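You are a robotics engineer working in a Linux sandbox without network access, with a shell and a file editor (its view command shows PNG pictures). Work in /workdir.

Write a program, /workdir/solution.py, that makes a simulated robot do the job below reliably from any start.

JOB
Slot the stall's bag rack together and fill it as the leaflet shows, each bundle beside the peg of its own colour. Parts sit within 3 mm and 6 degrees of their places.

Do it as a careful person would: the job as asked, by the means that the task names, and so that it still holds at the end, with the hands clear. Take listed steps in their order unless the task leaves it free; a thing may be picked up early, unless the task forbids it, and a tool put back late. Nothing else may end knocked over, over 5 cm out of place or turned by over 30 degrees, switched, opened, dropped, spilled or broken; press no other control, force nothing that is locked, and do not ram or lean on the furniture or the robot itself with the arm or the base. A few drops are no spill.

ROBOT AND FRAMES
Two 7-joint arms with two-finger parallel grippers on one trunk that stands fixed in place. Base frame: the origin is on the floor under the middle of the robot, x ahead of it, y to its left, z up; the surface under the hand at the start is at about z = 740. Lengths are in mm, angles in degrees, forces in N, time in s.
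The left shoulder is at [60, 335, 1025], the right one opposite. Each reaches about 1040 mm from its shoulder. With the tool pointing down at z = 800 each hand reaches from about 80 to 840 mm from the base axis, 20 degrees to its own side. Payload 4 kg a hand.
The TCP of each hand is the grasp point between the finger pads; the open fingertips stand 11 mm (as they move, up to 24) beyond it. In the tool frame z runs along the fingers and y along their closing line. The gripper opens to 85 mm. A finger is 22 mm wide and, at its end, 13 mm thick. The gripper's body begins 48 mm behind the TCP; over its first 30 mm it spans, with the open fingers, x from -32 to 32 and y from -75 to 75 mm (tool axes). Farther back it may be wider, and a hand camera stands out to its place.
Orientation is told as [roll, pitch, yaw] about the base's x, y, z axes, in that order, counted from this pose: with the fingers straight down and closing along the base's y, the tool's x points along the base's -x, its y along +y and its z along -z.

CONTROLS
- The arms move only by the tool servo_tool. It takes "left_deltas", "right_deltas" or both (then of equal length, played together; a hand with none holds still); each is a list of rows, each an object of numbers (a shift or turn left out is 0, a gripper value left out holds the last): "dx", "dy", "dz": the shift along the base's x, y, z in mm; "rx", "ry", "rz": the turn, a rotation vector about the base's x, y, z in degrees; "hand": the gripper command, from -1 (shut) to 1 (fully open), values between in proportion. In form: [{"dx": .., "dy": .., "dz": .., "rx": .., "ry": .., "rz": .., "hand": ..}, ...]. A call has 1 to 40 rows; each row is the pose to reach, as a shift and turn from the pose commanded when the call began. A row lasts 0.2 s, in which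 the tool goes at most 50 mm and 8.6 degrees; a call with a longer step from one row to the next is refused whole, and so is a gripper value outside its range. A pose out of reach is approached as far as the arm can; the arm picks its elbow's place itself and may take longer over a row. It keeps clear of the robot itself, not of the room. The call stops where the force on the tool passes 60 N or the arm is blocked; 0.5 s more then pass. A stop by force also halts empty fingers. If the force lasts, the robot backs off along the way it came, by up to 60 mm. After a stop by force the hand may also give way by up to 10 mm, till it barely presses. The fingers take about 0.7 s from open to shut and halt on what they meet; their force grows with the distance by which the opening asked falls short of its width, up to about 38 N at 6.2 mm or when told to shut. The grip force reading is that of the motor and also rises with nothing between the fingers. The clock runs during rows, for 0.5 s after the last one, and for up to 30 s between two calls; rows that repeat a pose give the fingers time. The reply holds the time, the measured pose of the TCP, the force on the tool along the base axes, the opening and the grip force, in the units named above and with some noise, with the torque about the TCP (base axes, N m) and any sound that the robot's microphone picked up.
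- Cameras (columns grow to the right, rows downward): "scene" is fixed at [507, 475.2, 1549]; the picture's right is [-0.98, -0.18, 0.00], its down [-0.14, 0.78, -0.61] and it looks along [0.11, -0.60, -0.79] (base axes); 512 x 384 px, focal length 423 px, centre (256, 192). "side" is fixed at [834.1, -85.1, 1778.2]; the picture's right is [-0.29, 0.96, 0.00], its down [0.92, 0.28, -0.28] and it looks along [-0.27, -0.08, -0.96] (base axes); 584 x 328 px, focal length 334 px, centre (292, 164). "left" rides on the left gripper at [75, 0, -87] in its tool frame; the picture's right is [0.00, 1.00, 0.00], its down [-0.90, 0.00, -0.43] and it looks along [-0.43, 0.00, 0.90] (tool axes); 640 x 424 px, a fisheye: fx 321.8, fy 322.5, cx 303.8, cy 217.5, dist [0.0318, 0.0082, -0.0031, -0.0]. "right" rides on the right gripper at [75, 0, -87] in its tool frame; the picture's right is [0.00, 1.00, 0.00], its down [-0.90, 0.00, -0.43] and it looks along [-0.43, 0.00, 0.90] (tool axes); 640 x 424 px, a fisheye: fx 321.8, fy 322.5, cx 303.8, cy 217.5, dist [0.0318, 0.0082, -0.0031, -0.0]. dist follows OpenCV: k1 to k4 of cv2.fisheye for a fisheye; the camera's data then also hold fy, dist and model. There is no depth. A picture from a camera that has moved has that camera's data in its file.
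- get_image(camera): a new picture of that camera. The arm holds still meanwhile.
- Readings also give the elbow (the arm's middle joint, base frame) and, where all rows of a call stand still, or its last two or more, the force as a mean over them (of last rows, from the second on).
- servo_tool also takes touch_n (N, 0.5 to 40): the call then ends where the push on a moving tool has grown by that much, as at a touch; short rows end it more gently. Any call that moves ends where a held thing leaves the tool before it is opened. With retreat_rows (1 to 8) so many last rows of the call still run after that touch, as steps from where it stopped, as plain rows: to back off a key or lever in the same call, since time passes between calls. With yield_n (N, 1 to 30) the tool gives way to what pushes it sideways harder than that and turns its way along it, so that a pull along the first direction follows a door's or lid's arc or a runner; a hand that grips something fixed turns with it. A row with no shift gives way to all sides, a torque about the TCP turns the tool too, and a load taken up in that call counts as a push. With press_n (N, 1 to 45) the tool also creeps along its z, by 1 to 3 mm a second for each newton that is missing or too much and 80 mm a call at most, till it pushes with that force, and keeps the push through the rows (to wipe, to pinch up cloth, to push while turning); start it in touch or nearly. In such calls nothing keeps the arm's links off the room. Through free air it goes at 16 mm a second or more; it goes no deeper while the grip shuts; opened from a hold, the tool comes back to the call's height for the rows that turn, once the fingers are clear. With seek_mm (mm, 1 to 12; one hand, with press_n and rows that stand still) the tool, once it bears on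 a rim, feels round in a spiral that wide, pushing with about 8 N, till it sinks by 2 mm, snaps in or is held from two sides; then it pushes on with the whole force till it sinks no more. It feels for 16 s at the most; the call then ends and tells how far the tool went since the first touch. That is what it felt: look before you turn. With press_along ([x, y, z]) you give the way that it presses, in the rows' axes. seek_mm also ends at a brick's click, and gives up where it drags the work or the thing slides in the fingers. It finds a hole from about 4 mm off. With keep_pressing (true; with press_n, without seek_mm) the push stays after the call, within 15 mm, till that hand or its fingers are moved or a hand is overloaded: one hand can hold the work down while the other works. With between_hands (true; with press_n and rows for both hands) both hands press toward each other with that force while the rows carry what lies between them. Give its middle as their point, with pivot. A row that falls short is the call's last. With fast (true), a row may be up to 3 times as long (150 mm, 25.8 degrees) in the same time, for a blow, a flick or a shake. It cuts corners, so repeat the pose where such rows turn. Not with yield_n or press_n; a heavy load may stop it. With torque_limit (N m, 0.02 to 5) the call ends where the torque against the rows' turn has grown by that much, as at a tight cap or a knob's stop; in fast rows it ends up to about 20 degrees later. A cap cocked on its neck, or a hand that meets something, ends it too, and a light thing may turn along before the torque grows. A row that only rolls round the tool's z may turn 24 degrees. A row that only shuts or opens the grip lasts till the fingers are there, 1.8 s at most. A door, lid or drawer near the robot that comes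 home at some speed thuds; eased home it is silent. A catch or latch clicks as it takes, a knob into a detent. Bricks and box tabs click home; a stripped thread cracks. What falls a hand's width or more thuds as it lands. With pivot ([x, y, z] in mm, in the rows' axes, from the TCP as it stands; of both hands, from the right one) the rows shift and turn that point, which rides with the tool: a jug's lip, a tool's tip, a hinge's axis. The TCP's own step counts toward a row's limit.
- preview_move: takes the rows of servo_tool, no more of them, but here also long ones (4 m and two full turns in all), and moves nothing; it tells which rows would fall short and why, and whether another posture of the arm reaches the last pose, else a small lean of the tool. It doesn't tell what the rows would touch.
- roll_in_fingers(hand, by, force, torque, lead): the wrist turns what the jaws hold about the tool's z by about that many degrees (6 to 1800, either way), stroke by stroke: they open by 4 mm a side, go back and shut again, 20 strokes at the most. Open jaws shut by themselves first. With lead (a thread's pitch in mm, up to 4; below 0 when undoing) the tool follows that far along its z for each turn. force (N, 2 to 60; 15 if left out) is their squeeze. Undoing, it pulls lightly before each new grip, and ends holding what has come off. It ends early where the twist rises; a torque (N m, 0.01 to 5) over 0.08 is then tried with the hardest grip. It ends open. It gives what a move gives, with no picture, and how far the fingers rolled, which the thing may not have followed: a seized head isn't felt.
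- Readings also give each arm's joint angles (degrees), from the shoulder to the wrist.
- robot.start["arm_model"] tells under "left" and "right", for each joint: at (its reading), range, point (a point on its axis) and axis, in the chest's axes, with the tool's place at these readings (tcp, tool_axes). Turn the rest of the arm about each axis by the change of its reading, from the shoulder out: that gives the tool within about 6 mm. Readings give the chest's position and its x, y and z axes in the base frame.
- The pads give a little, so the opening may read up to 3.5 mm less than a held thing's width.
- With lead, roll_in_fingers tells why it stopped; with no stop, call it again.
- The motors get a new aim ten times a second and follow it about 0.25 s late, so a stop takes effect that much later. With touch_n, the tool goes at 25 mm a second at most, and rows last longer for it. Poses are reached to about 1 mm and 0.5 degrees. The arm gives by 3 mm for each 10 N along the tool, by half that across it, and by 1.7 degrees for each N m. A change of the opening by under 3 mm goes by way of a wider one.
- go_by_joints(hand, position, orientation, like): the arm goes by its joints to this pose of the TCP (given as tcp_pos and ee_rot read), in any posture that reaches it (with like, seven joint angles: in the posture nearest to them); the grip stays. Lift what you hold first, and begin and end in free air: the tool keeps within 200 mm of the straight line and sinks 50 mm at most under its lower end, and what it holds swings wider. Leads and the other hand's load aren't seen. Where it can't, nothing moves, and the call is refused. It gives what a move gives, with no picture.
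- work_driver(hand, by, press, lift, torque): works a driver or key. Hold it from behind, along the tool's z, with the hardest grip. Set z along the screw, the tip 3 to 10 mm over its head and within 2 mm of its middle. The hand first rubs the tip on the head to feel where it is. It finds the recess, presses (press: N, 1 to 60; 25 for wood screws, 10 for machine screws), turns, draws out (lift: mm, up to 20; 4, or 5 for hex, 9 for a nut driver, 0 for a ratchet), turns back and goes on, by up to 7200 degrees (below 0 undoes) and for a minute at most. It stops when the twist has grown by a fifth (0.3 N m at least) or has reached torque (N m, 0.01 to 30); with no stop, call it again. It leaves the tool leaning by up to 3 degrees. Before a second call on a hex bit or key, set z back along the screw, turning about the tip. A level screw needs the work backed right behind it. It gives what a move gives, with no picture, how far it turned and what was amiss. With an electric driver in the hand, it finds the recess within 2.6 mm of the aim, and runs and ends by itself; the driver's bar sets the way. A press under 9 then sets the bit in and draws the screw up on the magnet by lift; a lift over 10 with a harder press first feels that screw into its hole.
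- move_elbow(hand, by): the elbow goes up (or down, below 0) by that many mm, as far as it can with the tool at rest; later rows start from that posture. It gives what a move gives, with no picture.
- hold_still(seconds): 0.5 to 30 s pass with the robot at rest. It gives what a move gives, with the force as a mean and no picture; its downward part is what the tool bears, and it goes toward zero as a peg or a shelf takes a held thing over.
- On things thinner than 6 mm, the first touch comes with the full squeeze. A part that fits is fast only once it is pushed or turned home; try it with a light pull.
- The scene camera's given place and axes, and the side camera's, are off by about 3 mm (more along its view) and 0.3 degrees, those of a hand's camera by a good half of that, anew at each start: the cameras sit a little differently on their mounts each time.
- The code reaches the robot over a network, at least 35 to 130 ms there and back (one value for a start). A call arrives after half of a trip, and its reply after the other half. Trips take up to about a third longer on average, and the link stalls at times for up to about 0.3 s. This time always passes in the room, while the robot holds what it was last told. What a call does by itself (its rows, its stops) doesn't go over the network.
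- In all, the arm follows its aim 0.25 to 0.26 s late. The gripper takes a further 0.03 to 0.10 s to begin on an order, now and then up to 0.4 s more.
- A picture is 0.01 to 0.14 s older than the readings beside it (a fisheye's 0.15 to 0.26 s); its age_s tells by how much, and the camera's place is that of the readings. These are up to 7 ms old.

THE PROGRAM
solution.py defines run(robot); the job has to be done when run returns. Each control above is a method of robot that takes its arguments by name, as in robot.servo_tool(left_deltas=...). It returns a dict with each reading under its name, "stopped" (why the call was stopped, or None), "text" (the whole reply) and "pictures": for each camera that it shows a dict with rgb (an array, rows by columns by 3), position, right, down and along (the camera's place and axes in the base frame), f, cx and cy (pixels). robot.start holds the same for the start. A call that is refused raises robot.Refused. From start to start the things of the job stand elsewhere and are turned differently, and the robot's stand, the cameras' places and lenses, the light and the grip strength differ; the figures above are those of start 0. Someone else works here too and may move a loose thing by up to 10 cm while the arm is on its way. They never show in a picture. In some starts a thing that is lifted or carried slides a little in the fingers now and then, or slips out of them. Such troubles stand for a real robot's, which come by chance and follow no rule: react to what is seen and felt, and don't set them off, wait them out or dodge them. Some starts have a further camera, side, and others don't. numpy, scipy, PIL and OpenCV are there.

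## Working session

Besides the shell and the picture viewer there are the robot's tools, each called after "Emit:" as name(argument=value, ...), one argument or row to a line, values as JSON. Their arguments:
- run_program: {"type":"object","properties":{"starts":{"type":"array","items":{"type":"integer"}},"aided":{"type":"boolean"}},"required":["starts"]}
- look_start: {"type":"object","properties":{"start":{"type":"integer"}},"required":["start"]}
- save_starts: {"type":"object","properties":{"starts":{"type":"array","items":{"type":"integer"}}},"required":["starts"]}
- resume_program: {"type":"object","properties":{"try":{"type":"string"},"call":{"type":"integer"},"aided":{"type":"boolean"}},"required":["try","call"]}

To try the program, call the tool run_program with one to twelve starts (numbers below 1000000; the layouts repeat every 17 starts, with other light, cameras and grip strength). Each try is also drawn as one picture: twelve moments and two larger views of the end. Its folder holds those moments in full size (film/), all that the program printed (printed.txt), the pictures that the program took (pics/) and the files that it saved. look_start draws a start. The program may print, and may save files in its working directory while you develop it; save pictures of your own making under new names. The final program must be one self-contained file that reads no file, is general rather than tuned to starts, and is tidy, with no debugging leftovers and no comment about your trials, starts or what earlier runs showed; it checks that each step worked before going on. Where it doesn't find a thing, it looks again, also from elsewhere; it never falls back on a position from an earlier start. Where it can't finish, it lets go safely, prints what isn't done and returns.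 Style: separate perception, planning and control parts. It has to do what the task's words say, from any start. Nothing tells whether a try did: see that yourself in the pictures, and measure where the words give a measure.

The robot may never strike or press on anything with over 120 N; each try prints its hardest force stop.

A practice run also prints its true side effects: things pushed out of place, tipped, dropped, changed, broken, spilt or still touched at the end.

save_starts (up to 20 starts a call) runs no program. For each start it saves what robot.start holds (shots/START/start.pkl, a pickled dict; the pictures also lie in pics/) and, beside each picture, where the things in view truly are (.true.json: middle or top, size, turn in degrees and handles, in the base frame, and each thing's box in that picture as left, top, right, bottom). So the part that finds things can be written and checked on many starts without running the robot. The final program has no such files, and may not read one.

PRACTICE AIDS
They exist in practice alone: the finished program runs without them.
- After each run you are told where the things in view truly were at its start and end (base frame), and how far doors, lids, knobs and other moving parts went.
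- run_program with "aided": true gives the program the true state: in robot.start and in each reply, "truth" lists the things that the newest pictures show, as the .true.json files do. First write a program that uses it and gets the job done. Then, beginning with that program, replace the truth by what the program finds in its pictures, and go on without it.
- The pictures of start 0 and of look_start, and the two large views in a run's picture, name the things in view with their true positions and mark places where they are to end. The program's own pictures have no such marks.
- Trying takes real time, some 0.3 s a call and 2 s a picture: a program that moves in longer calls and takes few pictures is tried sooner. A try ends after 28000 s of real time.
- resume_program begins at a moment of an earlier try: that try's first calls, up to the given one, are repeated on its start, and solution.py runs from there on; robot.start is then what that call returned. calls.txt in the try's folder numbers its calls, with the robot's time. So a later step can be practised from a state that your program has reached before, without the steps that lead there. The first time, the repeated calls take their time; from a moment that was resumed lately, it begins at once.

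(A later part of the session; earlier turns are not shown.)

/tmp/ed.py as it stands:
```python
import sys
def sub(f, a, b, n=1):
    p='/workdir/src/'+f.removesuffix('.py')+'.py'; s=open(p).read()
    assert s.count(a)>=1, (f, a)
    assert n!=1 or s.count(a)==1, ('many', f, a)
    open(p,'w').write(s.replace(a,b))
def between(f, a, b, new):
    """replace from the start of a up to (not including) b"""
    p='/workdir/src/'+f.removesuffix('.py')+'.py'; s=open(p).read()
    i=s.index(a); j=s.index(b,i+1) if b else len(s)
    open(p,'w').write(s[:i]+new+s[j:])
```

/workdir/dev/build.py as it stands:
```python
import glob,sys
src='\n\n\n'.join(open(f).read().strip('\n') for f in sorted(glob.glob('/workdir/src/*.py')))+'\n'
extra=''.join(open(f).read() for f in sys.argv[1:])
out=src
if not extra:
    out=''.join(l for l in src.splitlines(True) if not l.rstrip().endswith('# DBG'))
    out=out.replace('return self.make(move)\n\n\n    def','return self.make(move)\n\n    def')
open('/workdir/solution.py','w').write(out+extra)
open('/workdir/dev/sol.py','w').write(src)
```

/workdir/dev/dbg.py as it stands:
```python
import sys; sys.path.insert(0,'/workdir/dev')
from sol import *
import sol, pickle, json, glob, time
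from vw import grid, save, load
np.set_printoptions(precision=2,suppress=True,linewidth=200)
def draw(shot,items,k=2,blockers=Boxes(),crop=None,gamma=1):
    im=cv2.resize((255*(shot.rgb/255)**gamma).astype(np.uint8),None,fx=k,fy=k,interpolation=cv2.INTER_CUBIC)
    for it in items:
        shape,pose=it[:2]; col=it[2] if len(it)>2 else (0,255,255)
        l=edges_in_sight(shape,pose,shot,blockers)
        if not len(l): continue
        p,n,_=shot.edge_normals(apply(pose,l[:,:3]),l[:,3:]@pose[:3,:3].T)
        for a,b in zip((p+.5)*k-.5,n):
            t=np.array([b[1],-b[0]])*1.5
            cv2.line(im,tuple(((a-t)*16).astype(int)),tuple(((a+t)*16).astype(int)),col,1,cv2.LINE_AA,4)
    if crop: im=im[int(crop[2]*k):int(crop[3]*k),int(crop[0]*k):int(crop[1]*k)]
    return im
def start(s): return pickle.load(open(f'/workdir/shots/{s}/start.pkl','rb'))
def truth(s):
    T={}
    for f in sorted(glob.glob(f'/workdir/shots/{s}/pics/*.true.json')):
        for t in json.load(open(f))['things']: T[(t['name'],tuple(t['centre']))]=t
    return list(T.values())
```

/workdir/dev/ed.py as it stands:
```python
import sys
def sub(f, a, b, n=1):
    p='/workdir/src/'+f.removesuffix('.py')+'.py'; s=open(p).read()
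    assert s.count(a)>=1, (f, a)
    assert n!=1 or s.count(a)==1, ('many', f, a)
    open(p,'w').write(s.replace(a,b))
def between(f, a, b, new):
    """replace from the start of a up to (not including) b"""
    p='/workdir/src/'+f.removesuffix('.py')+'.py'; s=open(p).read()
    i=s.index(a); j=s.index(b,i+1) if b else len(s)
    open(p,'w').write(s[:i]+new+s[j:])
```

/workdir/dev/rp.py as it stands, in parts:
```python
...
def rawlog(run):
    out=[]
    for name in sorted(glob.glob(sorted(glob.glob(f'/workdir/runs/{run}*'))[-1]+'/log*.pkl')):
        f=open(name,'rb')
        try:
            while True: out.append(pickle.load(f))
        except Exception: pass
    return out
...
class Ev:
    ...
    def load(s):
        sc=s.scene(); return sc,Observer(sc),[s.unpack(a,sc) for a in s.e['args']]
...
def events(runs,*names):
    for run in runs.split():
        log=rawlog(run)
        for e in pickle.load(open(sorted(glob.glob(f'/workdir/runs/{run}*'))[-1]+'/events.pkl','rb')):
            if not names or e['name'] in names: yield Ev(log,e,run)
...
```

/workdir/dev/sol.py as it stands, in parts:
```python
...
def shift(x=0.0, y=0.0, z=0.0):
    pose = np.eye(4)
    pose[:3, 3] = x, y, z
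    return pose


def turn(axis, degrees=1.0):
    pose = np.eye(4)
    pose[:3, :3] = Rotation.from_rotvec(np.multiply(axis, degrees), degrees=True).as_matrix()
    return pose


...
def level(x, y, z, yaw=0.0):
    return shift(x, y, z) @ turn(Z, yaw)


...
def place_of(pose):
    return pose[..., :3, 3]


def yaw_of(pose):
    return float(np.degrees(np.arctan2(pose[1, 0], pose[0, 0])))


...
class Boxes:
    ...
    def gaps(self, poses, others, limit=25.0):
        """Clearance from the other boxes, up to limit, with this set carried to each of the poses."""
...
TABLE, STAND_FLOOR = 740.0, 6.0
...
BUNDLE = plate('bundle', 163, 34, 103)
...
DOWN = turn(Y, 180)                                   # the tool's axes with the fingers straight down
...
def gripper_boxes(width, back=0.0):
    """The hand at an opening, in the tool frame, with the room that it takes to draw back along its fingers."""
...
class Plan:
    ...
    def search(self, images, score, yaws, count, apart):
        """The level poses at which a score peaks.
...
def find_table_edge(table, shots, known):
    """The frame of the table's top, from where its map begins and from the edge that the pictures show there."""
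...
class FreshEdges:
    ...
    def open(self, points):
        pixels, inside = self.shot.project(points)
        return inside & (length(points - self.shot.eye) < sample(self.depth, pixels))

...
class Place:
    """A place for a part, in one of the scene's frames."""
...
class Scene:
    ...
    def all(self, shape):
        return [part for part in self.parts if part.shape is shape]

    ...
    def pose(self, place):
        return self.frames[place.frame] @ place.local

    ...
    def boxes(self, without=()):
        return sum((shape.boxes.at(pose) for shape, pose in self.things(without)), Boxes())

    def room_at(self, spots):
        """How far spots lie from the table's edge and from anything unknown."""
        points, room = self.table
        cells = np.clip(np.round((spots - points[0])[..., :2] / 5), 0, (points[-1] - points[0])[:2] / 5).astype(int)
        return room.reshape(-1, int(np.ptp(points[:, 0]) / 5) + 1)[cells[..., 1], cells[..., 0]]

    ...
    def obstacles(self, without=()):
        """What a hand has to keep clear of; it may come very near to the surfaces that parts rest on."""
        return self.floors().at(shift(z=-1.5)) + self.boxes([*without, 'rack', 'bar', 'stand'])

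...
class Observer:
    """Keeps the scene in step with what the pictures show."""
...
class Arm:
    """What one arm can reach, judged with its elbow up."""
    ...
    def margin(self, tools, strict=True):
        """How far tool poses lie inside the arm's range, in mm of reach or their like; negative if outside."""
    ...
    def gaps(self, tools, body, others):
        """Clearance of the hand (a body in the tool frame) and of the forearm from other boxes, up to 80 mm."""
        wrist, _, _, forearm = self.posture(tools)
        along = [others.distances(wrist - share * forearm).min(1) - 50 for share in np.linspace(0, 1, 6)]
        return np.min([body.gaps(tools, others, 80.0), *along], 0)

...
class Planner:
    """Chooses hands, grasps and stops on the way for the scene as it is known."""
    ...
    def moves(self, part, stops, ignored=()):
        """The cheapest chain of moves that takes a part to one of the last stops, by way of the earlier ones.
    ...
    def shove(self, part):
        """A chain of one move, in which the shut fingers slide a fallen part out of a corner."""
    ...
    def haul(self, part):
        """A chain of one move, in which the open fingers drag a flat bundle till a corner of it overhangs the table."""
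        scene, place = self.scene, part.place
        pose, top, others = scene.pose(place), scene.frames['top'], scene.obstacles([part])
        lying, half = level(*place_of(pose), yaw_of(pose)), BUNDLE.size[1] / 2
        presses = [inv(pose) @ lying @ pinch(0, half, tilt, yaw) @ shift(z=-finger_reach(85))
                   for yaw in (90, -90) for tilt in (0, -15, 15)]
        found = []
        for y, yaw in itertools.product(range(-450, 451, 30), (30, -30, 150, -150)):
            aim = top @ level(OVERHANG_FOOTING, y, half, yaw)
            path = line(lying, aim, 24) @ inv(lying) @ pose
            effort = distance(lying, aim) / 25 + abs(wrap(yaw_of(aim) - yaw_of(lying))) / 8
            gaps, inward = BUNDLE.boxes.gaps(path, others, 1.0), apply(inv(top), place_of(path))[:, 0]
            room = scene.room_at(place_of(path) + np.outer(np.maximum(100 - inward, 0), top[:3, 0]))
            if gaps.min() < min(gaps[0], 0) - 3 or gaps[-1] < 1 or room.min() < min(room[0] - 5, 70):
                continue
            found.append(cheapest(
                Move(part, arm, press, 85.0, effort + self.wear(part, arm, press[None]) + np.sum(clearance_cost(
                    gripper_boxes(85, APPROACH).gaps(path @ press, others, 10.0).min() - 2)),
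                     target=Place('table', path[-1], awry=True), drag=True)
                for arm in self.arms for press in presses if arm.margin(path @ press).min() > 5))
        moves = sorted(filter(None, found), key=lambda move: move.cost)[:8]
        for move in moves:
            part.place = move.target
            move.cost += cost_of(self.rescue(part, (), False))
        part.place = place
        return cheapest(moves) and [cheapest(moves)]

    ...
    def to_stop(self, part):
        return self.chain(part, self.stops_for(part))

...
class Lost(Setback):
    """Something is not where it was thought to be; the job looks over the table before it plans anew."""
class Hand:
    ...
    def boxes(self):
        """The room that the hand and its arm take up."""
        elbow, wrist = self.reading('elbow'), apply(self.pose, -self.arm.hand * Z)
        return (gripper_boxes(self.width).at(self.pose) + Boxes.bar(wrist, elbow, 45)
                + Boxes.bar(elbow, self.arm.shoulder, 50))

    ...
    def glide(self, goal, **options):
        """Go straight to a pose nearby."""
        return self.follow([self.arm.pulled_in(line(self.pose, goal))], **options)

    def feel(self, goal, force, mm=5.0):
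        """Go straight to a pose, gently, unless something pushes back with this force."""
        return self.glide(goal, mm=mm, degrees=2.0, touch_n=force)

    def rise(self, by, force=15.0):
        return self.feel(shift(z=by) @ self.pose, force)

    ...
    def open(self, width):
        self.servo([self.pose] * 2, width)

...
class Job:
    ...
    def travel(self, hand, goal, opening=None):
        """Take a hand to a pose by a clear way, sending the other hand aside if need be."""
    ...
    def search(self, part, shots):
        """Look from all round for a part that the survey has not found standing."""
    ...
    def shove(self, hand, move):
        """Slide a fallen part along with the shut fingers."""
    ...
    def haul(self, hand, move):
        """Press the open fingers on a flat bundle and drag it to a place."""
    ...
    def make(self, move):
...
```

```bash
cd /workdir; cat > dev/flat.py <<'E'

FLAT = []
def candidate(sc, pl, shots):
    sc.frames['top'] = find_table_edge(sc.table, shots, sc.boxes()).pose
    edge = sc.frames['top'][0, 3]; right = pl.arms[1]
    b = min(sc.all(BUNDLE), key=lambda b: sc.pose(b.place)[0, 3]); keep = b.place; y0 = sc.pose(keep)[1, 3]
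    rng = np.random.default_rng(int(edge + y0) % 1000); tried = 0
    try:
        for k in range(400):
            p = level(edge + rng.uniform(100, 330 - k / 2), y0 + rng.uniform(-260, 20), TABLE + 51.5, rng.uniform(0, 360))
            flat = p @ shift(0, 75, -34.5) @ turn(X, -90)
            if min(BUNDLE.boxes.gaps(np.array([flat, p]), sc.boxes([b]), 40.)) < 15 or min(sc.room_at(place_of(np.array([flat, p])))) < 60: continue
            tools = [p @ shift(0, -36, 51.5 - 12 + 24) @ turn(Z, yaw) @ DOWN for yaw in (0, 180)]
            tools = [t for t in tools if right.margin(t) > 15 and gripper_boxes(0).gaps(t[None], sc.obstacles([b]), 10.)[0] > 3]
            if not tools: continue
            chain = pl.moves(b, [[Place('table', p)]])
            if not chain or not chain[0].target: continue
            b.place = Place('table', flat, awry=True); ok = pl.haul(b); b.place = keep; tried += 1
            print('cand', b, place_of(flat).round(), round(yaw_of(flat)), bool(ok))
            if ok: return b, chain[0], p, tools[0]
            if tried > 5: break
    finally: del sc.frames['top']
    raise RuntimeError('no candidate')
def debug_hook(self):
    if FLAT: return
    b, move, p, tool = candidate(self.scene, self.planner, self._shots); FLAT.append(b)
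    self.make(move)
    self.travel(self.right, shift(z=50) @ tool, 0.0); self.right.glide(tool)
    self.right.feel(shift(*62 * p[:3, 1]) @ tool, 10.0); self.right.rise(80.0)
    raise Lost('knocked over for the test')
Job.debug_hook = debug_hook
_map = Observer.map_table
def map_table(self, shots):
    Job._shots = shots; return _map(self, shots)
Observer.map_table = map_table
def next_move(self):
    b = FLAT[0]
    if not b.place: raise RuntimeError('not found')
    if not b.place.awry: raise RuntimeError('STANDING')
    chain = self.to_stop(b) or self.shove(b)
    if not chain: raise RuntimeError('no way')
    return chain[0]
Planner.next_move = next_move
CAP[0] = 330
E
rm -rf /tmp/slots; python3 dev/build.py dev/wrap.py dev/flat.py; cat > /tmp/b5.py <<'E'
import sys; sys.path.insert(0,'/workdir/dev')
from rp import *
import time
sol.CAP=[0]; exec(open('/workdir/dev/flat.py').read(),vars(sol))
for run in sys.argv[1:]:
    e=next(events(run,'map_table')); sc,ob,args=e.load(); shots=args[0]; st=e.log[0][2]
    arms=[Arm(s,st['arm_model'][s],np.array(st['chest position'])) for s in('left','right')]
    ob.map_table(shots); t0=time.process_time()
    try: sol.candidate(sc,Planner(sc,arms),shots); print(run,'ok',round(time.process_time()-t0),flush=True)
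    except RuntimeError as x: print(run,x)
E
cd dev; export OMP_NUM_THREADS=1; (timeout 100 python3 /tmp/b5.py 027_start165 027_start171 027_start173 > /tmp/o1 2>&1 &  timeout 100 python3 /tmp/b5.py 027_start181 027_start183 027_start185 > /tmp/o2 2>&1; wait); cat /tmp/o1 /tmp/o2
```

```text
027_start165 no candidate
027_start171 no candidate
027_start173 no candidate
027_start181 no candidate
cand purple bundle [ 659. -457.  757.] -97 False
027_start183 no candidate
027_start185 no candidate
```

```bash
cd /workdir; python3 - <<'E'
s=open('dev/flat.py').read()
a=s.index('def candidate'); b=s.index('Job.debug_hook')
s=s[:a]+'''def candidate(sc, pl, shots):
    sc.frames['top'] = find_table_edge(sc.table, shots, sc.boxes()).pose
    right = pl.arms[1]; bs = sorted(sc.all(BUNDLE), key=lambda b: sc.pose(b.place)[0, 3]); keep = [b.place for b in bs]
    try:
        for k in (2, 1):
            for b, place in zip(bs, keep): b.place = place
            moves = []
            for b, y in zip(bs[:k], (30, -70)):
                chain = pl.moves(b, [[Place('rack', level(0, y, 51.5))]])
                if chain and chain[0].target: moves.append(chain[0]); b.place = chain[0].target
            if len(moves) < k: continue
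            b = bs[k]; p = sc.pose(b.place); p = p @ turn(Z, 180 * (p[0, 1] > 0))
            flat = p @ shift(0, 75, -34.5) @ turn(X, -90)
            tools = [p @ shift(0, -36, 51.5 - 12 + 24) @ turn(Z, yaw) @ turn(X, lean) @ DOWN for yaw in (0, 180) for lean in (0,)]
            tools = [t for t in tools if right.margin(t) > 5 and gripper_boxes(0).gaps(t[None], sc.obstacles([b]), 10.)[0] > 2]
            b.place = Place('table', flat, awry=True); ok = pl.haul(b)
            print('cand', k, b, place_of(flat).round(), round(yaw_of(flat)), len(tools), bool(ok))
            if ok and tools: return b, moves, p, tools[0]
    finally:
        del sc.frames['top']
        for b, place in zip(bs, keep): b.place = place
    raise RuntimeError('no candidate')
def debug_hook(self):
    if FLAT: return
    b, moves, p, tool = candidate(self.scene, self.planner, self._shots); FLAT.append(b)
    for move in moves: self.make(move)
    self.travel(self.right, shift(z=50) @ tool, 0.0); self.right.glide(tool)
    self.right.feel(shift(*62 * p[:3, 1]) @ tool, 10.0); self.right.rise(80.0)
    raise Lost('knocked over for the test')
'''+s[b:]
open('dev/flat.py','w').write(s)
import sys; sys.path.insert(0,'dev')
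from ed import *
sub('55_plan',"room.min() < min(room[0] - 5, 70)","room.min() < min(room[0] - 10, 60)")
E
rm -rf /tmp/slots; python3 dev/build.py dev/wrap.py dev/flat.py
cd dev; export OMP_NUM_THREADS=1; (timeout 100 python3 /tmp/b5.py 027_start165 027_start171 027_start173 > /tmp/o1 2>&1 &  timeout 100 python3 /tmp/b5.py 027_start181 027_start183 027_start185 > /tmp/o2 2>&1; wait); cat /tmp/o1 /tmp/o2
```

```text
cand 2 orange bundle [ 410. -461.  757.] 107 2 True
027_start165 ok 5
cand 2 orange bundle [ 555. -324.  757.] 84 2 False
cand 1 red bundle [ 476. -278.  757.] 82 2 True
027_start171 ok 6
cand 2 orange bundle [ 566. -189.  757.] 36 1 False
cand 1 red bundle [ 406. -260.  757.] 87 2 True
027_start173 ok 5
cand 2 orange bundle [ 511. -408.  757.] 88 2 True
027_start181 ok 7
cand 2 orange bundle [ 439. -356.  757.] 89 2 True
027_start183 ok 5
cand 2 orange bundle [ 614. -293.  757.] 73 2 True
027_start185 ok 4
```

Emit:
run_program(
  starts=[165,171,181,183,185],
  aided=true,
)

```text
start 165: the program ran to its end; ended at 315 s after 115 calls; force stops 0; side effects: none; picture: runs/028_start165/film.png
truly, at the start (base frame, mm): rack base middle [427.0, -83.0, 751.0], turned -88.0 degrees; cross wall middle [310.0, 175.0, 778.0], turned -90.0 degrees; cross wall middle [350.0, 175.0, 778.0], turned -90.0 degrees; cross wall middle [390.0, 175.0, 778.0], turned -90.0 degrees; cross wall middle [430.0, 175.0, 778.0], turned -90.0 degrees; cross wall middle [470.0, 175.0, 778.0], turned -90.0 degrees; slotted side middle [510.0, 175.0, 780.0], turned -90.0 degrees; slotted side middle [550.0, 175.0, 780.0], turned -90.0 degrees; stall sign middle [592.0, 175.0, 781.0], turned -90.0 degrees; sign post middle [521.0, -270.0, 816.0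], turned -90.0 degrees; sign post middle [573.0, -270.0, 816.0], turned -90.0 degrees; orange bag bundle middle [481.0, -439.0, 791.0], turned -73.0 degrees; orange marker peg middle [365.0, -270.0, 763.0], turned -90.0 degrees; purple bag bundle middle [333.0, -451.0, 791.0], turned 83.0 degrees; purple marker peg middle [459.0, -232.0, 749.0], turned 4.0 degrees; green bag bundle middle [665.0, -367.0, 791.0], turned 13.0 degrees
truly, at the end (base frame, mm): rack base middle [427.0, -83.0, 751.0], turned -88.0 degrees; cross wall middle [310.0, 175.0, 778.0], turned -90.0 degrees; cross wall middle [350.0, 175.0, 778.0], turned -90.0 degrees; cross wall middle [390.0, 175.0, 778.0], turned -90.0 degrees; cross wall middle [430.0, 175.0, 778.0], turned -90.0 degrees; cross wall middle [470.0, 175.0, 778.0], turned -90.0 degrees; slotted side middle [510.0, 175.0, 780.0], turned -90.0 degrees; slotted side middle [550.0, 175.0, 780.0], turned -90.0 degrees; stall sign middle [592.0, 175.0, 781.0], turned -90.0 degrees; sign post middle [521.0, -270.0, 816.0], turned -90.0 degrees; sign post middle [573.0, -270.0, 816.0], turned -90.0 degrees; orange bag bundle middle [415.0, -460.0, 757.0], turned -73.0 degrees; orange marker peg middle [365.0, -270.0, 763.0], turned -90.0 degrees; purple bag bundle middle [445.0, -67.0, 813.0], turned -88.0 degrees; purple marker peg middle [459.0, -232.0, 749.0], turned 4.0 degrees; green bag bundle middle [665.0, -367.0, 791.0], turned 13.0 degrees
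cand 2 orange bundle [ 410. -461.  757.] 107 2 True
Setback: knocked over for the test
FOUND orange bundle (array([ 414., -460.,  758.]), array([ 0.  , -1.  , -0.01]), 'table', True, 0)
Not done; not in the rack: side, side, wall, wall, wall, wall, wall, red peg, green peg, purple peg, orange peg, post, post, sign, red bundle, green bundle, purple bundle, orange bundle.
CRASH Traceback (most recent call last):
  File "solution.py", line 3078, in run
    _run(rec)
    ~~~~^^^^^
  File "solution.py", line 3010, in run
    job.work()
    ~~~~~~~~^^
  File "solution.py", line 2987, in work
    self.step(troubles)
    ~~~~~~~~~^^^^^^^^^^
  File "solution.py", line 2968, in step
    move = self.planner.next_move()
  File "solution.py", line 3125, in next_move
    if not chain: raise RuntimeError('no way')
                  ^^^^^^^^^^^^^^^^^^^^^^^^^^^^
RuntimeError: no way

real 462 cpu 150 calls 116

start 171: the program ran to its end; ended at 411 s after 134 calls; force stops 0; side effects: none; picture: runs/028_start171/film.png
truly, at the start (base frame, mm): rack base middle [610.0, 58.0, 751.0], turned -90.0 degrees; cross wall middle [460.0, 325.0, 778.0], turned -90.0 degrees; cross wall middle [500.0, 325.0, 778.0], turned -90.0 degrees; cross wall middle [540.0, 325.0, 778.0], turned -90.0 degrees; cross wall middle [580.0, 325.0, 778.0], turned -90.0 degrees; cross wall middle [620.0, 314.0, 778.0], turned -90.0 degrees; slotted side middle [660.0, 325.0, 780.0], turned -90.0 degrees; slotted side middle [700.0, 325.0, 780.0], turned -90.0 degrees; stall sign middle [742.0, 325.0, 781.0], turned -90.0 degrees; sign post middle [671.0, -120.0, 816.0], turned -90.0 degrees; sign post middle [723.0, -120.0, 816.0], turned -90.0 degrees; orange bag bundle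 middle [629.0, -330.0, 791.0], turned -96.0 degrees; orange marker peg middle [500.0, -161.0, 749.0], turned -144.0 degrees; purple bag bundle middle [473.0, -255.0, 791.0], turned -90.0 degrees; purple marker peg middle [641.0, -197.0, 757.0], turned 123.0 degrees; green bag bundle middle [805.0, -259.0, 791.0], turned -133.0 degrees
truly, at the end (base frame, mm): rack base middle [610.0, 58.0, 751.0], turned -90.0 degrees; cross wall middle [460.0, 325.0, 778.0], turned -90.0 degrees; cross wall middle [500.0, 325.0, 778.0], turned -90.0 degrees; cross wall middle [540.0, 325.0, 778.0], turned -90.0 degrees; cross wall middle [580.0, 325.0, 778.0], turned -90.0 degrees; cross wall middle [620.0, 314.0, 778.0], turned -90.0 degrees; slotted side middle [660.0, 325.0, 780.0], turned -90.0 degrees; slotted side middle [700.0, 325.0, 780.0], turned -90.0 degrees; stall sign middle [742.0, 325.0, 781.0], turned -90.0 degrees; sign post middle [671.0, -120.0, 816.0], turned -90.0 degrees; sign post middle [723.0, -120.0, 816.0], turned -90.0 degrees; orange bag bundle middle [629.0, -330.0, 791.0], turned -96.0 degrees; orange marker peg middle [500.0, -161.0, 749.0], turned -144.0 degrees; purple bag bundle middle [626.0, 72.0, 813.0], turned 90.0 degrees; purple marker peg middle [641.0, -197.0, 757.0], turned 123.0 degrees; green bag bundle middle [805.0, -259.0, 791.0], turned -133.0 degrees
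cand 2 orange bundle [ 555. -324.  757.] 84 2 False
cand 1 red bundle [ 476. -278.  757.] 81 2 True
Setback: knocked over for the test
FOUND red bundle (array([ 481., -278.,  757.]), array([-0., -1., -0.]), 'table', True, 34)
Setback: the red bundle had to be slid along
FOUND red bundle (array([ 466., -330.,  758.]), array([-0.01, -1.  ,  0.01]), 'table', True, 0)
Not done; not in the rack: side, side, wall, wall, wall, wall, wall, red peg, green peg, purple peg, orange peg, post, post, sign, red bundle, green bundle, purple bundle, orange bundle.
CRASH Traceback (most recent call last):
  File "solution.py", line 3078, in run
    _run(rec)
    ~~~~^^^^^
  File "solution.py", line 3010, in run
    job.work()
    ~~~~~~~~^^
  File "solution.py", line 2987, in work
    self.step(troubles)
    ~~~~~~~~~^^^^^^^^^^
  File "solution.py", line 2968, in step
    move = self.planner.next_move()
  File "solution.py", line 3125, in next_move
    if not chain: raise RuntimeError('no way')
                  ^^^^^^^^^^^^^^^^^^^^^^^^^^^^
RuntimeError: no way

real 588 cpu 241 calls 135

start 181: the program ran to its end; ended at 220 s after 80 calls; force stops 0; side effects: none; picture: runs/028_start181/film.png
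truly, at the start (base frame, mm): rack base middle [481.0, -88.0, 751.0], turned -90.0 degrees; cross wall middle [360.0, 175.0, 778.0], turned -90.0 degrees; cross wall middle [400.0, 175.0, 778.0], turned -90.0 degrees; cross wall middle [440.0, 175.0, 778.0], turned -90.0 degrees; cross wall middle [480.0, 175.0, 778.0], turned -90.0 degrees; cross wall middle [520.0, 175.0, 778.0], turned -90.0 degrees; slotted side middle [560.0, 175.0, 780.0], turned -90.0 degrees; slotted side middle [600.0, 175.0, 780.0], turned -90.0 degrees; stall sign middle [642.0, 175.0, 781.0], turned -90.0 degrees; sign post middle [571.0, -270.0, 816.0], turned -90.0 degrees; sign post middle [623.0, -270.0, 816.0], turned -90.0 degrees; orange bag bundle middle [585.0, -411.0, 791.0], turned -92.0 degrees; orange marker peg middle [415.0, -270.0, 763.0], turned -90.0 degrees; purple bag bundle middle [345.0, -422.0, 791.0], turned -86.0 degrees; purple marker peg middle [519.0, -270.0, 763.0], turned -90.0 degrees; green bag bundle middle [665.0, -432.0, 791.0], turned -80.0 degrees
truly, at the end (base frame, mm): rack base middle [481.0, -88.0, 751.0], turned -90.0 degrees; cross wall middle [360.0, 175.0, 778.0], turned -90.0 degrees; cross wall middle [400.0, 175.0, 778.0], turned -90.0 degrees; cross wall middle [440.0, 175.0, 778.0], turned -90.0 degrees; cross wall middle [480.0, 175.0, 778.0], turned -90.0 degrees; cross wall middle [520.0, 175.0, 778.0], turned -90.0 degrees; slotted side middle [560.0, 175.0, 780.0], turned -90.0 degrees; slotted side middle [600.0, 175.0, 780.0], turned -90.0 degrees; stall sign middle [642.0, 175.0, 781.0], turned -90.0 degrees; sign post middle [571.0, -270.0, 816.0], turned -90.0 degrees; sign post middle [623.0, -270.0, 816.0], turned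 -90.0 degrees; orange bag bundle middle [585.0, -411.0, 791.0], turned -92.0 degrees; orange marker peg middle [415.0, -270.0, 763.0], turned -90.0 degrees; purple bag bundle middle [499.0, -73.0, 813.0], turned 90.0 degrees; purple marker peg middle [519.0, -270.0, 763.0], turned -90.0 degrees; green bag bundle middle [665.0, -432.0, 791.0], turned -80.0 degrees
cand 2 orange bundle [ 510. -408.  757.] 88 2 True
LOST red bundle width 0.0 at [ 430. -407.  998.]
Setback: the red bundle slipped out
Not done; not in the rack: side, side, wall, wall, wall, wall, wall, red peg, green peg, purple peg, orange peg, post, post, sign, red bundle, green bundle, purple bundle, orange bundle.
CRASH Traceback (most recent call last):
  File "solution.py", line 3078, in run
    _run(rec)
    ~~~~^^^^^
  File "solution.py", line 3010, in run
    job.work()
    ~~~~~~~~^^
  File "solution.py", line 2987, in work
    self.step(troubles)
    ~~~~~~~~~^^^^^^^^^^
  File "solution.py", line 2968, in step
    move = self.planner.next_move()
  File "solution.py", line 3123, in next_move
    if not b.place.awry: raise RuntimeError('STANDING')
                         ^^^^^^^^^^^^^^^^^^^^^^^^^^^^^^
RuntimeError: STANDING

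real 298 cpu 93 calls 81

start 183: the program ran to its end; ended at 473 s after 162 calls; force stops 0; side effects: none; picture: runs/028_start183/film.png
truly, at the start (base frame, mm): rack base middle [543.0, -54.0, 751.0], turned 90.0 degrees; cross wall middle [360.0, 225.0, 778.0], turned -90.0 degrees; cross wall middle [400.0, 225.0, 778.0], turned -90.0 degrees; cross wall middle [440.0, 225.0, 778.0], turned -90.0 degrees; cross wall middle [480.0, 222.0, 778.0], turned -89.0 degrees; cross wall middle [520.0, 225.0, 778.0], turned -90.0 degrees; slotted side middle [560.0, 225.0, 780.0], turned -90.0 degrees; slotted side middle [600.0, 225.0, 780.0], turned -90.0 degrees; stall sign middle [642.0, 225.0, 781.0], turned -90.0 degrees; sign post middle [571.0, -220.0, 816.0], turned -90.0 degrees; sign post middle [623.0, -220.0, 816.0], turned -90.0 degrees; orange bag bundle middle [513.0, -357.0, 791.0], turned -91.0 degrees; orange marker peg middle [415.0, -220.0, 763.0], turned -90.0 degrees; purple bag bundle middle [388.0, -381.0, 791.0], turned -94.0 degrees; purple marker peg middle [519.0, -220.0, 763.0], turned -90.0 degrees; green bag bundle middle [750.0, -295.0, 791.0], turned 174.0 degrees
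truly, at the end (base frame, mm): rack base middle [543.0, -54.0, 751.0], turned 90.0 degrees; cross wall middle [360.0, 225.0, 778.0], turned -90.0 degrees; cross wall middle [400.0, 225.0, 778.0], turned -90.0 degrees; cross wall middle [440.0, 225.0, 778.0], turned -90.0 degrees; cross wall middle [480.0, 222.0, 778.0], turned -89.0 degrees; cross wall middle [520.0, 225.0, 778.0], turned -90.0 degrees; slotted side middle [560.0, 225.0, 780.0], turned -90.0 degrees; slotted side middle [600.0, 225.0, 780.0], turned -90.0 degrees; stall sign middle [642.0, 225.0, 781.0], turned -90.0 degrees; sign post middle [571.0, -220.0, 816.0], turned -90.0 degrees; sign post middle [623.0, -220.0, 816.0], turned -90.0 degrees; orange bag bundle middle [363.0, -368.0, 757.0], turned -109.0 degrees; orange marker peg middle [415.0, -220.0, 763.0], turned -90.0 degrees; purple bag bundle middle [527.0, -70.0, 813.0], turned -90.0 degrees; purple marker peg middle [519.0, -220.0, 763.0], turned -90.0 degrees; green bag bundle middle [750.0, -295.0, 791.0], turned 174.0 degrees
cand 2 orange bundle [ 438. -356.  757.] 89 2 True
Setback: knocked over for the test
FOUND orange bundle (array([ 443., -356.,  757.]), array([ 0.01, -1.  ,  0.  ]), 'table', True, 0)
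Setback: the orange bundle had to be slid along
FOUND orange bundle (array([ 362., -368.,  758.]), array([ 0.  , -1.  , -0.01]), 'table', True, 0)
Not done; not in the rack: side, side, wall, wall, wall, wall, wall, red peg, green peg, purple peg, orange peg, post, post, sign, red bundle, green bundle, purple bundle, orange bundle.
CRASH Traceback (most recent call last):
  File "solution.py", line 3078, in run
    _run(rec)
    ~~~~^^^^^
  File "solution.py", line 3010, in run
    job.work()
    ~~~~~~~~^^
  File "solution.py", line 2987, in work
    self.step(troubles)
    ~~~~~~~~~^^^^^^^^^^
  File "solution.py", line 2968, in step
    move = self.planner.next_move()
  File "solution.py", line 3125, in next_move
    if not chain: raise RuntimeError('no way')
                  ^^^^^^^^^^^^^^^^^^^^^^^^^^^^
RuntimeError: no way

real 638 cpu 237 calls 163

start 185: the program ran to its end; ended at 459 s after 158 calls; force stops 0; side effects: none; picture: runs/028_start185/film.png
truly, at the start (base frame, mm): rack base middle [638.0, 8.0, 751.0], turned -90.0 degrees; cross wall middle [510.0, 275.0, 778.0], turned -90.0 degrees; cross wall middle [550.0, 275.0, 778.0], turned -90.0 degrees; cross wall middle [588.0, 270.0, 778.0], turned -90.0 degrees; cross wall middle [630.0, 275.0, 778.0], turned -90.0 degrees; cross wall middle [670.0, 275.0, 778.0], turned -90.0 degrees; slotted side middle [710.0, 275.0, 780.0], turned -90.0 degrees; slotted side middle [750.0, 275.0, 780.0], turned -90.0 degrees; stall sign middle [792.0, 275.0, 781.0], turned -90.0 degrees; sign post middle [721.0, -170.0, 816.0], turned -90.0 degrees; sign post middle [773.0, -170.0, 816.0], turned -90.0 degrees; orange bag bundle middle [686.0, -316.0, 791.0], turned -107.0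 degrees; orange marker peg middle [565.0, -170.0, 763.0], turned -90.0 degrees; purple bag bundle middle [508.0, -322.0, 791.0], turned 77.0 degrees; purple marker peg middle [669.0, -170.0, 763.0], turned -90.0 degrees; green bag bundle middle [829.0, -316.0, 791.0], turned 76.0 degrees
truly, at the end (base frame, mm): rack base middle [638.0, 8.0, 751.0], turned -90.0 degrees; cross wall middle [510.0, 275.0, 778.0], turned -90.0 degrees; cross wall middle [550.0, 275.0, 778.0], turned -90.0 degrees; cross wall middle [588.0, 270.0, 778.0], turned -90.0 degrees; cross wall middle [630.0, 275.0, 778.0], turned -90.0 degrees; cross wall middle [670.0, 275.0, 778.0], turned -90.0 degrees; slotted side middle [710.0, 275.0, 780.0], turned -90.0 degrees; slotted side middle [750.0, 275.0, 780.0], turned -90.0 degrees; stall sign middle [792.0, 275.0, 781.0], turned -90.0 degrees; sign post middle [721.0, -170.0, 816.0], turned -90.0 degrees; sign post middle [773.0, -170.0, 816.0], turned -90.0 degrees; orange bag bundle middle [519.0, -291.0, 757.0], turned -126.0 degrees; orange marker peg middle [565.0, -170.0, 763.0], turned -90.0 degrees; purple bag bundle middle [654.0, 23.0, 813.0], turned 91.0 degrees; purple marker peg middle [669.0, -170.0, 763.0], turned -90.0 degrees; green bag bundle middle [829.0, -316.0, 791.0], turned 76.0 degrees
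cand 2 orange bundle [ 615. -293.  757.] 73 2 True
Setback: knocked over for the test
FOUND orange bundle (array([ 620., -295.,  757.]), array([ 0.,  1., -0.]), 'table', True, 0)
Setback: the orange bundle had to be slid along
FOUND orange bundle (array([ 520., -292.,  758.]), array([ 0.01, -1.  ,  0.01]), 'table', True, 0)
Not done; not in the rack: side, side, wall, wall, wall, wall, wall, red peg, green peg, purple peg, orange peg, post, post, sign, red bundle, green bundle, purple bundle, orange bundle.
CRASH Traceback (most recent call last):
  File "solution.py", line 3078, in run
    _run(rec)
    ~~~~^^^^^
  File "solution.py", line 3010, in run
    job.work()
    ~~~~~~~~^^
  File "solution.py", line 2987, in work
    self.step(troubles)
    ~~~~~~~~~^^^^^^^^^^
  File "solution.py", line 2968, in step
    move = self.planner.next_move()
  File "solution.py", line 3125, in next_move
    if not chain: raise RuntimeError('no way')
                  ^^^^^^^^^^^^^^^^^^^^^^^^^^^^
RuntimeError: no way

real 636 cpu 246 calls 159
```

```bash
cd /workdir; for r in 171 183 185; do grep -A6 "MOVE.*bundle right   \|pressing" runs/028_start$r/dbg.txt | grep -v confirm | cut -c1-200 | head -9; done; cat > /tmp/b6.py <<'E'
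import sys; sys.path.insert(0,'/workdir/dev')
from rp import *
for run in ('028_start171','028_start183','028_start185'):
    log=rawlog(run)
    import re
    i=int(re.search(r'\[(\d+)\]\s+pressing',open(f'/workdir/runs/{run}/dbg.txt').read()).group(1))
    for j in range(i-1,i+3):
        n,k,rep=log[j]; r=k['right_deltas']; print(j,len(r),r[-1],np.round(rep['right_tcp_pos'],1),rep['right_ee_rot'],rep['right_wrist_force'],rep['right_ft_torque'],rep['right_width'],(rep['stopped'] or '')[:50])
E
cd dev; OMP_NUM_THREADS=1 python3 /tmp/b6.py
```

```text
[87] MOVE red bundle right   ('table', [416.0, -335.0, 757.0], None) pad [ -0. -14.  -0.] [0. 1. 0.] 52 t 223.0
[91]    servo right [ 0.1  0.5 -7.7 -0.1 -0.1 -0.1] [0.1 0.1 0. ] stopped in row 8 (right hand): the force on the tool changed by as much as was asked; the 
[92]    pressing [-0.4  0.4 -2. ] [-1.6  0.3  6.6]
[94]    hauled [-0.6 -0.3  1.4 -0.1  0.1 -0.3] [ 1.2 -0.8  6.7]
[95] Setback: the red bundle had to be slid along
[113] MOVE orange bundle right   ('table', [316.0, -360.0, 757.0], None) pad [  0. -14.   1.] [-0.   1.   0.3] 50 t 278.7
[117]    servo right [ -2.6   0.1 -10.2   0.1  -0.1  -0.2] [0.9 0.3 0.5] stopped in row 8 (right hand): the force on the tool changed by as much as was asked; the 
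[118]    pressing [ 0.2 -0.2  0.4] [-1.5  0.7  9. ]
[119]    hauled [ 1.  -1.3 -1.6  0.7  0.1 -0.3] [-0.3  1.4  7. ]
[120] Setback: the orange bundle had to be slid along
[112] MOVE orange bundle right   ('table', [467.0, -285.0, 757.0], None) pad [ 0. 14. -0.] [-0. -1.  0.] 45 t 282.4
[116]    servo right [-0.8  0.  -7.4 -0.1 -0.1  0. ] [ 0.1 -0.2  0.9] stopped in row 9 (right hand): the force on the tool changed by as much as was asked; the 
[117]    pressing [-0.6  1.  -2.9] [-2.6  0.3  6.3]
[118]    hauled [ 0.2 -1.3  2.2  0.3  0.7  0. ] [3.1 1.5 6.6]
[119] Setback: the orange bundle had to be slid along
91 11 {'dx': 0.281, 'dy': 0.35, 'dz': -38.072, 'rx': 0.143, 'ry': -0.045, 'rz': -0.037} [ 480.9 -277.5  785.1] [0.5, 0.2, 171.3] [0.1, 0.1, 0.0] [0.01, 0.0, 0.01] 85.4 stopped in row 8 (right hand): the force on the to
92 3 {'dx': 0.0, 'dy': 0.0, 'dz': -4.0, 'rx': -0.0, 'ry': -0.0, 'rz': -0.0} [ 480.3 -275.9  785.4] [0.2, 0.1, 171.6] [-1.6, 0.3, 6.6] [0.22, 0.04, 0.08] 85.7 
93 40 {'dx': -45.447, 'dy': -41.153, 'dz': 0.0, 'rx': -0.0, 'ry': -0.0, 'rz': -78.447} [ 436.9 -319.2  784.6] [-0.1, 0.3, 92.6] [-0.4, -0.7, 5.2] [0.1, -0.32, 0.02] 85.3 
94 19 {'dx': -20.141, 'dy': -16.279, 'dz': -0.793, 'rx': 0.167, 'ry': 0.26, 'rz': -32.505} [ 417.2 -334.3  783.7] [-0.1, 0.0, 60.3] [1.2, -0.8, 6.7] [-0.16, -0.32, 0.01] 86.4 
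117 11 {'dx': 1.35, 'dy': 0.567, 'dz': -37.425, 'rx': -0.098, 'ry': 0.066, 'rz': -0.142} [ 446.5 -356.6  787.8] [-0.4, -15.1, 179.0] [0.9, 0.3, 0.5] [-0.06, -0.02, 0.0] 84.9 stopped in row 8 (right hand): the force on the to
118 3 {'dx': -0.0, 'dy': 0.0, 'dz': -4.0, 'rx': -0.0, 'ry': 0.0, 'rz': 0.0} [ 446.6 -356.8  787.4] [-0.2, -15.0, 178.9] [-1.5, 0.7, 9.0] [-0.11, -0.03, -0.02] 85.7 
119 33 {'dx': -129.038, 'dy': -5.766, 'dz': 0.0, 'rx': -0.0, 'ry': 0.0, 'rz': -58.79} [ 320.1 -363.2  786. ] [-1.0, -14.8, 120.4] [-0.3, 1.4, 7.0] [0.13, -0.29, 0.08] 85.7 
120 18 {'dx': 0.0, 'dy': 0.0, 'dz': 70.0, 'rx': 0.0, 'ry': -0.0, 'rz': 0.0} [ 318.8 -361.5  853.5] [-0.2, -15.0, 120.0] [-0.3, -0.1, 0.5] [-0.01, 0.0, 0.0] 85.2 
116 11 {'dx': -0.382, 'dy': -1.08, 'dz': -38.565, 'rx': 0.128, 'ry': -0.061, 'rz': 0.003} [ 618.3 -294.1  784.8] [0.3, 0.3, 162.8] [0.1, -0.2, 0.9] [0.04, 0.01, 0.03] 85.3 stopped in row 9 (right hand): the force on the to
117 3 {'dx': 0.0, 'dy': -0.0, 'dz': -4.0, 'rx': 0.0, 'ry': 0.0, 'rz': -0.0} [ 618.6 -292.6  784. ] [0.0, 0.4, 162.9] [-2.6, 0.3, 6.3] [-0.02, 0.13, 0.05] 85.3 
118 34 {'dx': -151.029, 'dy': 8.348, 'dz': -0.0, 'rx': 0.0, 'ry': -0.0, 'rz': -42.653} [ 469.2 -284.2  782.9] [-0.5, 0.8, 120.1] [3.1, 1.5, 6.6] [0.09, -0.19, -0.04] 86.0 
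119 18 {'dx': 0.0, 'dy': 0.0, 'dz': 70.0, 'rx': -0.0, 'ry': -0.0, 'rz': -0.0} [ 467.9 -284.6  851.1] [0.1, 0.7, 120.2] [0.2, 0.3, -0.7] [0.01, -0.01, 0.0] 85.2 
```

```bash
cd /workdir; ls; wc -l src/*.py; diff -r dev/src_bak13 src
```

```text
dev
pics
runs
shots
solution.py
src
start0
tt.py
v
    18 src/00_head.py
   155 src/10_geom.py
   200 src/20_shapes.py
   218 src/30_vision.py
   322 src/35_find.py
   171 src/37_fallen.py
   167 src/40_scene.py
   260 src/45_observe.py
   107 src/50_reach.py
   743 src/55_plan.py
   144 src/60_control.py
   506 src/70_job.py
  3011 total
diff -r dev/src_bak13/20_shapes.py src/20_shapes.py
153a154,155
> # The table's top; its frame lies on its near edge, with x pointing inward.
> TOP = Shape('top', Boxes.spanning((0, 1500, -1500, 1500, -100, 0)), segment((0, -450, 0), (0, 450, 0), 10.0))
diff -r dev/src_bak13/35_find.py src/35_find.py
190a191,200
> def find_table_edge(table, shots, known):
>     """The frame of the table's top, from where its map begins and from the edge that the pictures show there."""
>     points, room = table
>     inner = points[room > 30]
>     x, y = np.transpose([(inner[inner[:, 1] == y, 0].min() - 32, y) for y in np.unique(inner[:, 1])])
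>     guess = level(np.median(x), y.min() + 450, TABLE)
>     guess = sweep(TOP, guess, shots, (21, 0, 0, 0, 0, 4), (1.5, 1, 1, 1, 1, 0.25), known)
>     return best_of([fit(TOP, guess, shots, np.array([3, 0, 0, 0, 0, 0.3]), known)], 0.4, 60)
> 
> 
diff -r dev/src_bak13/40_scene.py src/40_scene.py
79a80,84
>     def lies_flat(self, part):
>         """Whether a part is a bundle on its broad face on the table, where it is too wide for the fingers."""
>         pose = self.pose(part.place) if part.place else np.eye(4)
>         return part.shape is BUNDLE and abs(pose[2, 1]) > 0.98 and pose[2, 3] < TABLE + 22
> 
143c148
<         return Boxes.spanning((0, 1500, -1500, 1500, TABLE - 100, TABLE)) + self.boxes([*self.parts, 'leaflet'])
---
>         return TOP.boxes.at(self.frames.get('top', shift(z=TABLE))) + self.boxes([*self.parts, 'leaflet'])
diff -r dev/src_bak13/45_observe.py src/45_observe.py
64a65,74
>     def map_table(self, shots):
>         """Map the bare table; its near edge is measured only if a bundle has to be brought there."""
>         scene = self.scene
>         points, room = table_map(shots, scene.boxes())
>         if any(map(scene.lies_flat, scene.parts)) and (edge := find_table_edge((points, room), shots, scene.boxes())):
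>             scene.frames['top'] = edge.pose
>         if 'top' in scene.frames:
>             room = np.minimum(room, apply(inv(scene.frames['top']), points)[:, 0])
>         scene.table = points, room
> 
223,224d232
<         if shape is BUNDLE and grip[2, 2] > 0:
<             grip = grip @ turn(X, 180)
diff -r dev/src_bak13/55_plan.py src/55_plan.py
166a167,171
> def held_as(part, grasp):
>     """A grasp on a part; a bundle is alike above and below, so its top is taken to be toward the hand."""
>     return turn(X, 180) @ grasp if part.shape is BUNDLE and grasp[2, 2] > 0 else grasp
> 
> 
223a229
> OVERHANG_FOOTING = 17.0               # how far inside the table's edge the middle of an overhanging bundle stays
394c400,401
<             if onward := self.onward(part, move.arm, move.grasp, move.width, places=(seats, [] if stored else stops)):
---
>             grasp = held_as(part, move.grasp)
>             if onward := self.onward(part, move.arm, grasp, move.width, places=(seats, [] if stored else stops)):
428,429c435,436
<         if part.shape is BUNDLE and abs(pose[2, 1]) > 0.98:            # lying flat, it is too wide to grip anywhere
<             return None
---
>         if scene.lies_flat(part):
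>             return self.haul(part) if 'top' in scene.frames else None
446a454,481
> 
>     def haul(self, part):
>         """A chain of one move, in which the open fingers drag a flat bundle till a corner of it overhangs the table."""
>         scene, place = self.scene, part.place
>         pose, top, others = scene.pose(place), scene.frames['top'], scene.obstacles([part])
>         lying, half = level(*place_of(pose), yaw_of(pose)), BUNDLE.size[1] / 2
>         presses = [inv(pose) @ lying @ pinch(0, half, tilt, yaw) @ shift(z=-finger_reach(85))
>                    for yaw in (90, -90) for tilt in (0, -15, 15)]
>         found = []
>         for y, yaw in itertools.product(range(-450, 451, 30), (30, -30, 150, -150)):
>             aim = top @ level(OVERHANG_FOOTING, y, half, yaw)
>             path = line(lying, aim, 24) @ inv(lying) @ pose
>             effort = distance(lying, aim) / 25 + abs(wrap(yaw_of(aim) - yaw_of(lying))) / 8
>             gaps, inward = BUNDLE.boxes.gaps(path, others, 1.0), apply(inv(top), place_of(path))[:, 0]
>             room = scene.room_at(place_of(path) + np.outer(np.maximum(100 - inward, 0), top[:3, 0]))
>             if gaps.min() < min(gaps[0], 0) - 3 or gaps[-1] < 1 or room.min() < min(room[0] - 10, 60):
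>                 continue
>             found.append(cheapest(
>                 Move(part, arm, press, 85.0, effort + self.wear(part, arm, press[None]) + np.sum(clearance_cost(
>                     gripper_boxes(85, APPROACH).gaps(path @ press, others, 10.0).min() - 2)),
>                      target=Place('table', path[-1], awry=True), drag=True)
>                 for arm in self.arms for press in presses if arm.margin(path @ press).min() > 5))
>         moves = sorted(filter(None, found), key=lambda move: move.cost)[:8]
>         for move in moves:
>             part.place = move.target
>             move.cost += cost_of(self.rescue(part, (), False))
>         part.place = place
>         return cheapest(moves) and [cheapest(moves)]
diff -r dev/src_bak13/70_job.py src/70_job.py
123c123
<         scene.table = table_map([*shots, *others], scene.boxes())
---
>         observer.map_table([*shots, *others])
254c254
<         hand.grip = self.observer.examine(hand.part, hand.pose, hand.grip, shots)
---
>         hand.grip = inv(held_as(hand.part, inv(self.observer.examine(hand.part, hand.pose, hand.grip, shots))))
395a396,414
>     def haul(self, hand, move):
>         """Press the open fingers on a flat bundle and drag it to a place."""
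>         scene, part = self.scene, move.part
>         self.travel(hand, scene.pose(part.place) @ move.grasp @ shift(z=-APPROACH), 85.0)
>         there = self.observer.confirm(part, [hand.look()])
>         scene.lose(part)
>         start, goal = part.last @ move.grasp, scene.pose(move.target) @ move.grasp
>         if there and hand.glide(shift(z=30) @ start) and not hand.feel(shift(z=-8) @ start, 4.0):
>             hand.glide(shift(z=-4) @ hand.pose)
>             pressed = hand.pose
>             print('   pressing', place_of(pressed - start).round(1), hand.reading('wrist_force'))  # DBG
>             if distance(pressed, start) < 8:
>                 hand.feel(level(*place_of(goal)[:2], pressed[2, 3], yaw_of(goal @ inv(start)))
>                           @ shift(*-place_of(pressed)) @ pressed, 14.0)
>                 part.last = hand.pose @ inv(pressed) @ part.last
>                 print('   hauled', untwist(inv(goal) @ hand.pose).round(1), hand.reading('wrist_force'))  # DBG
>         hand.rise(APPROACH)
>         raise Lost(f'the {part} had to be slid along')
> 
417a437,438
>             if move.drag:
>                 return self.haul(hand, move)
```

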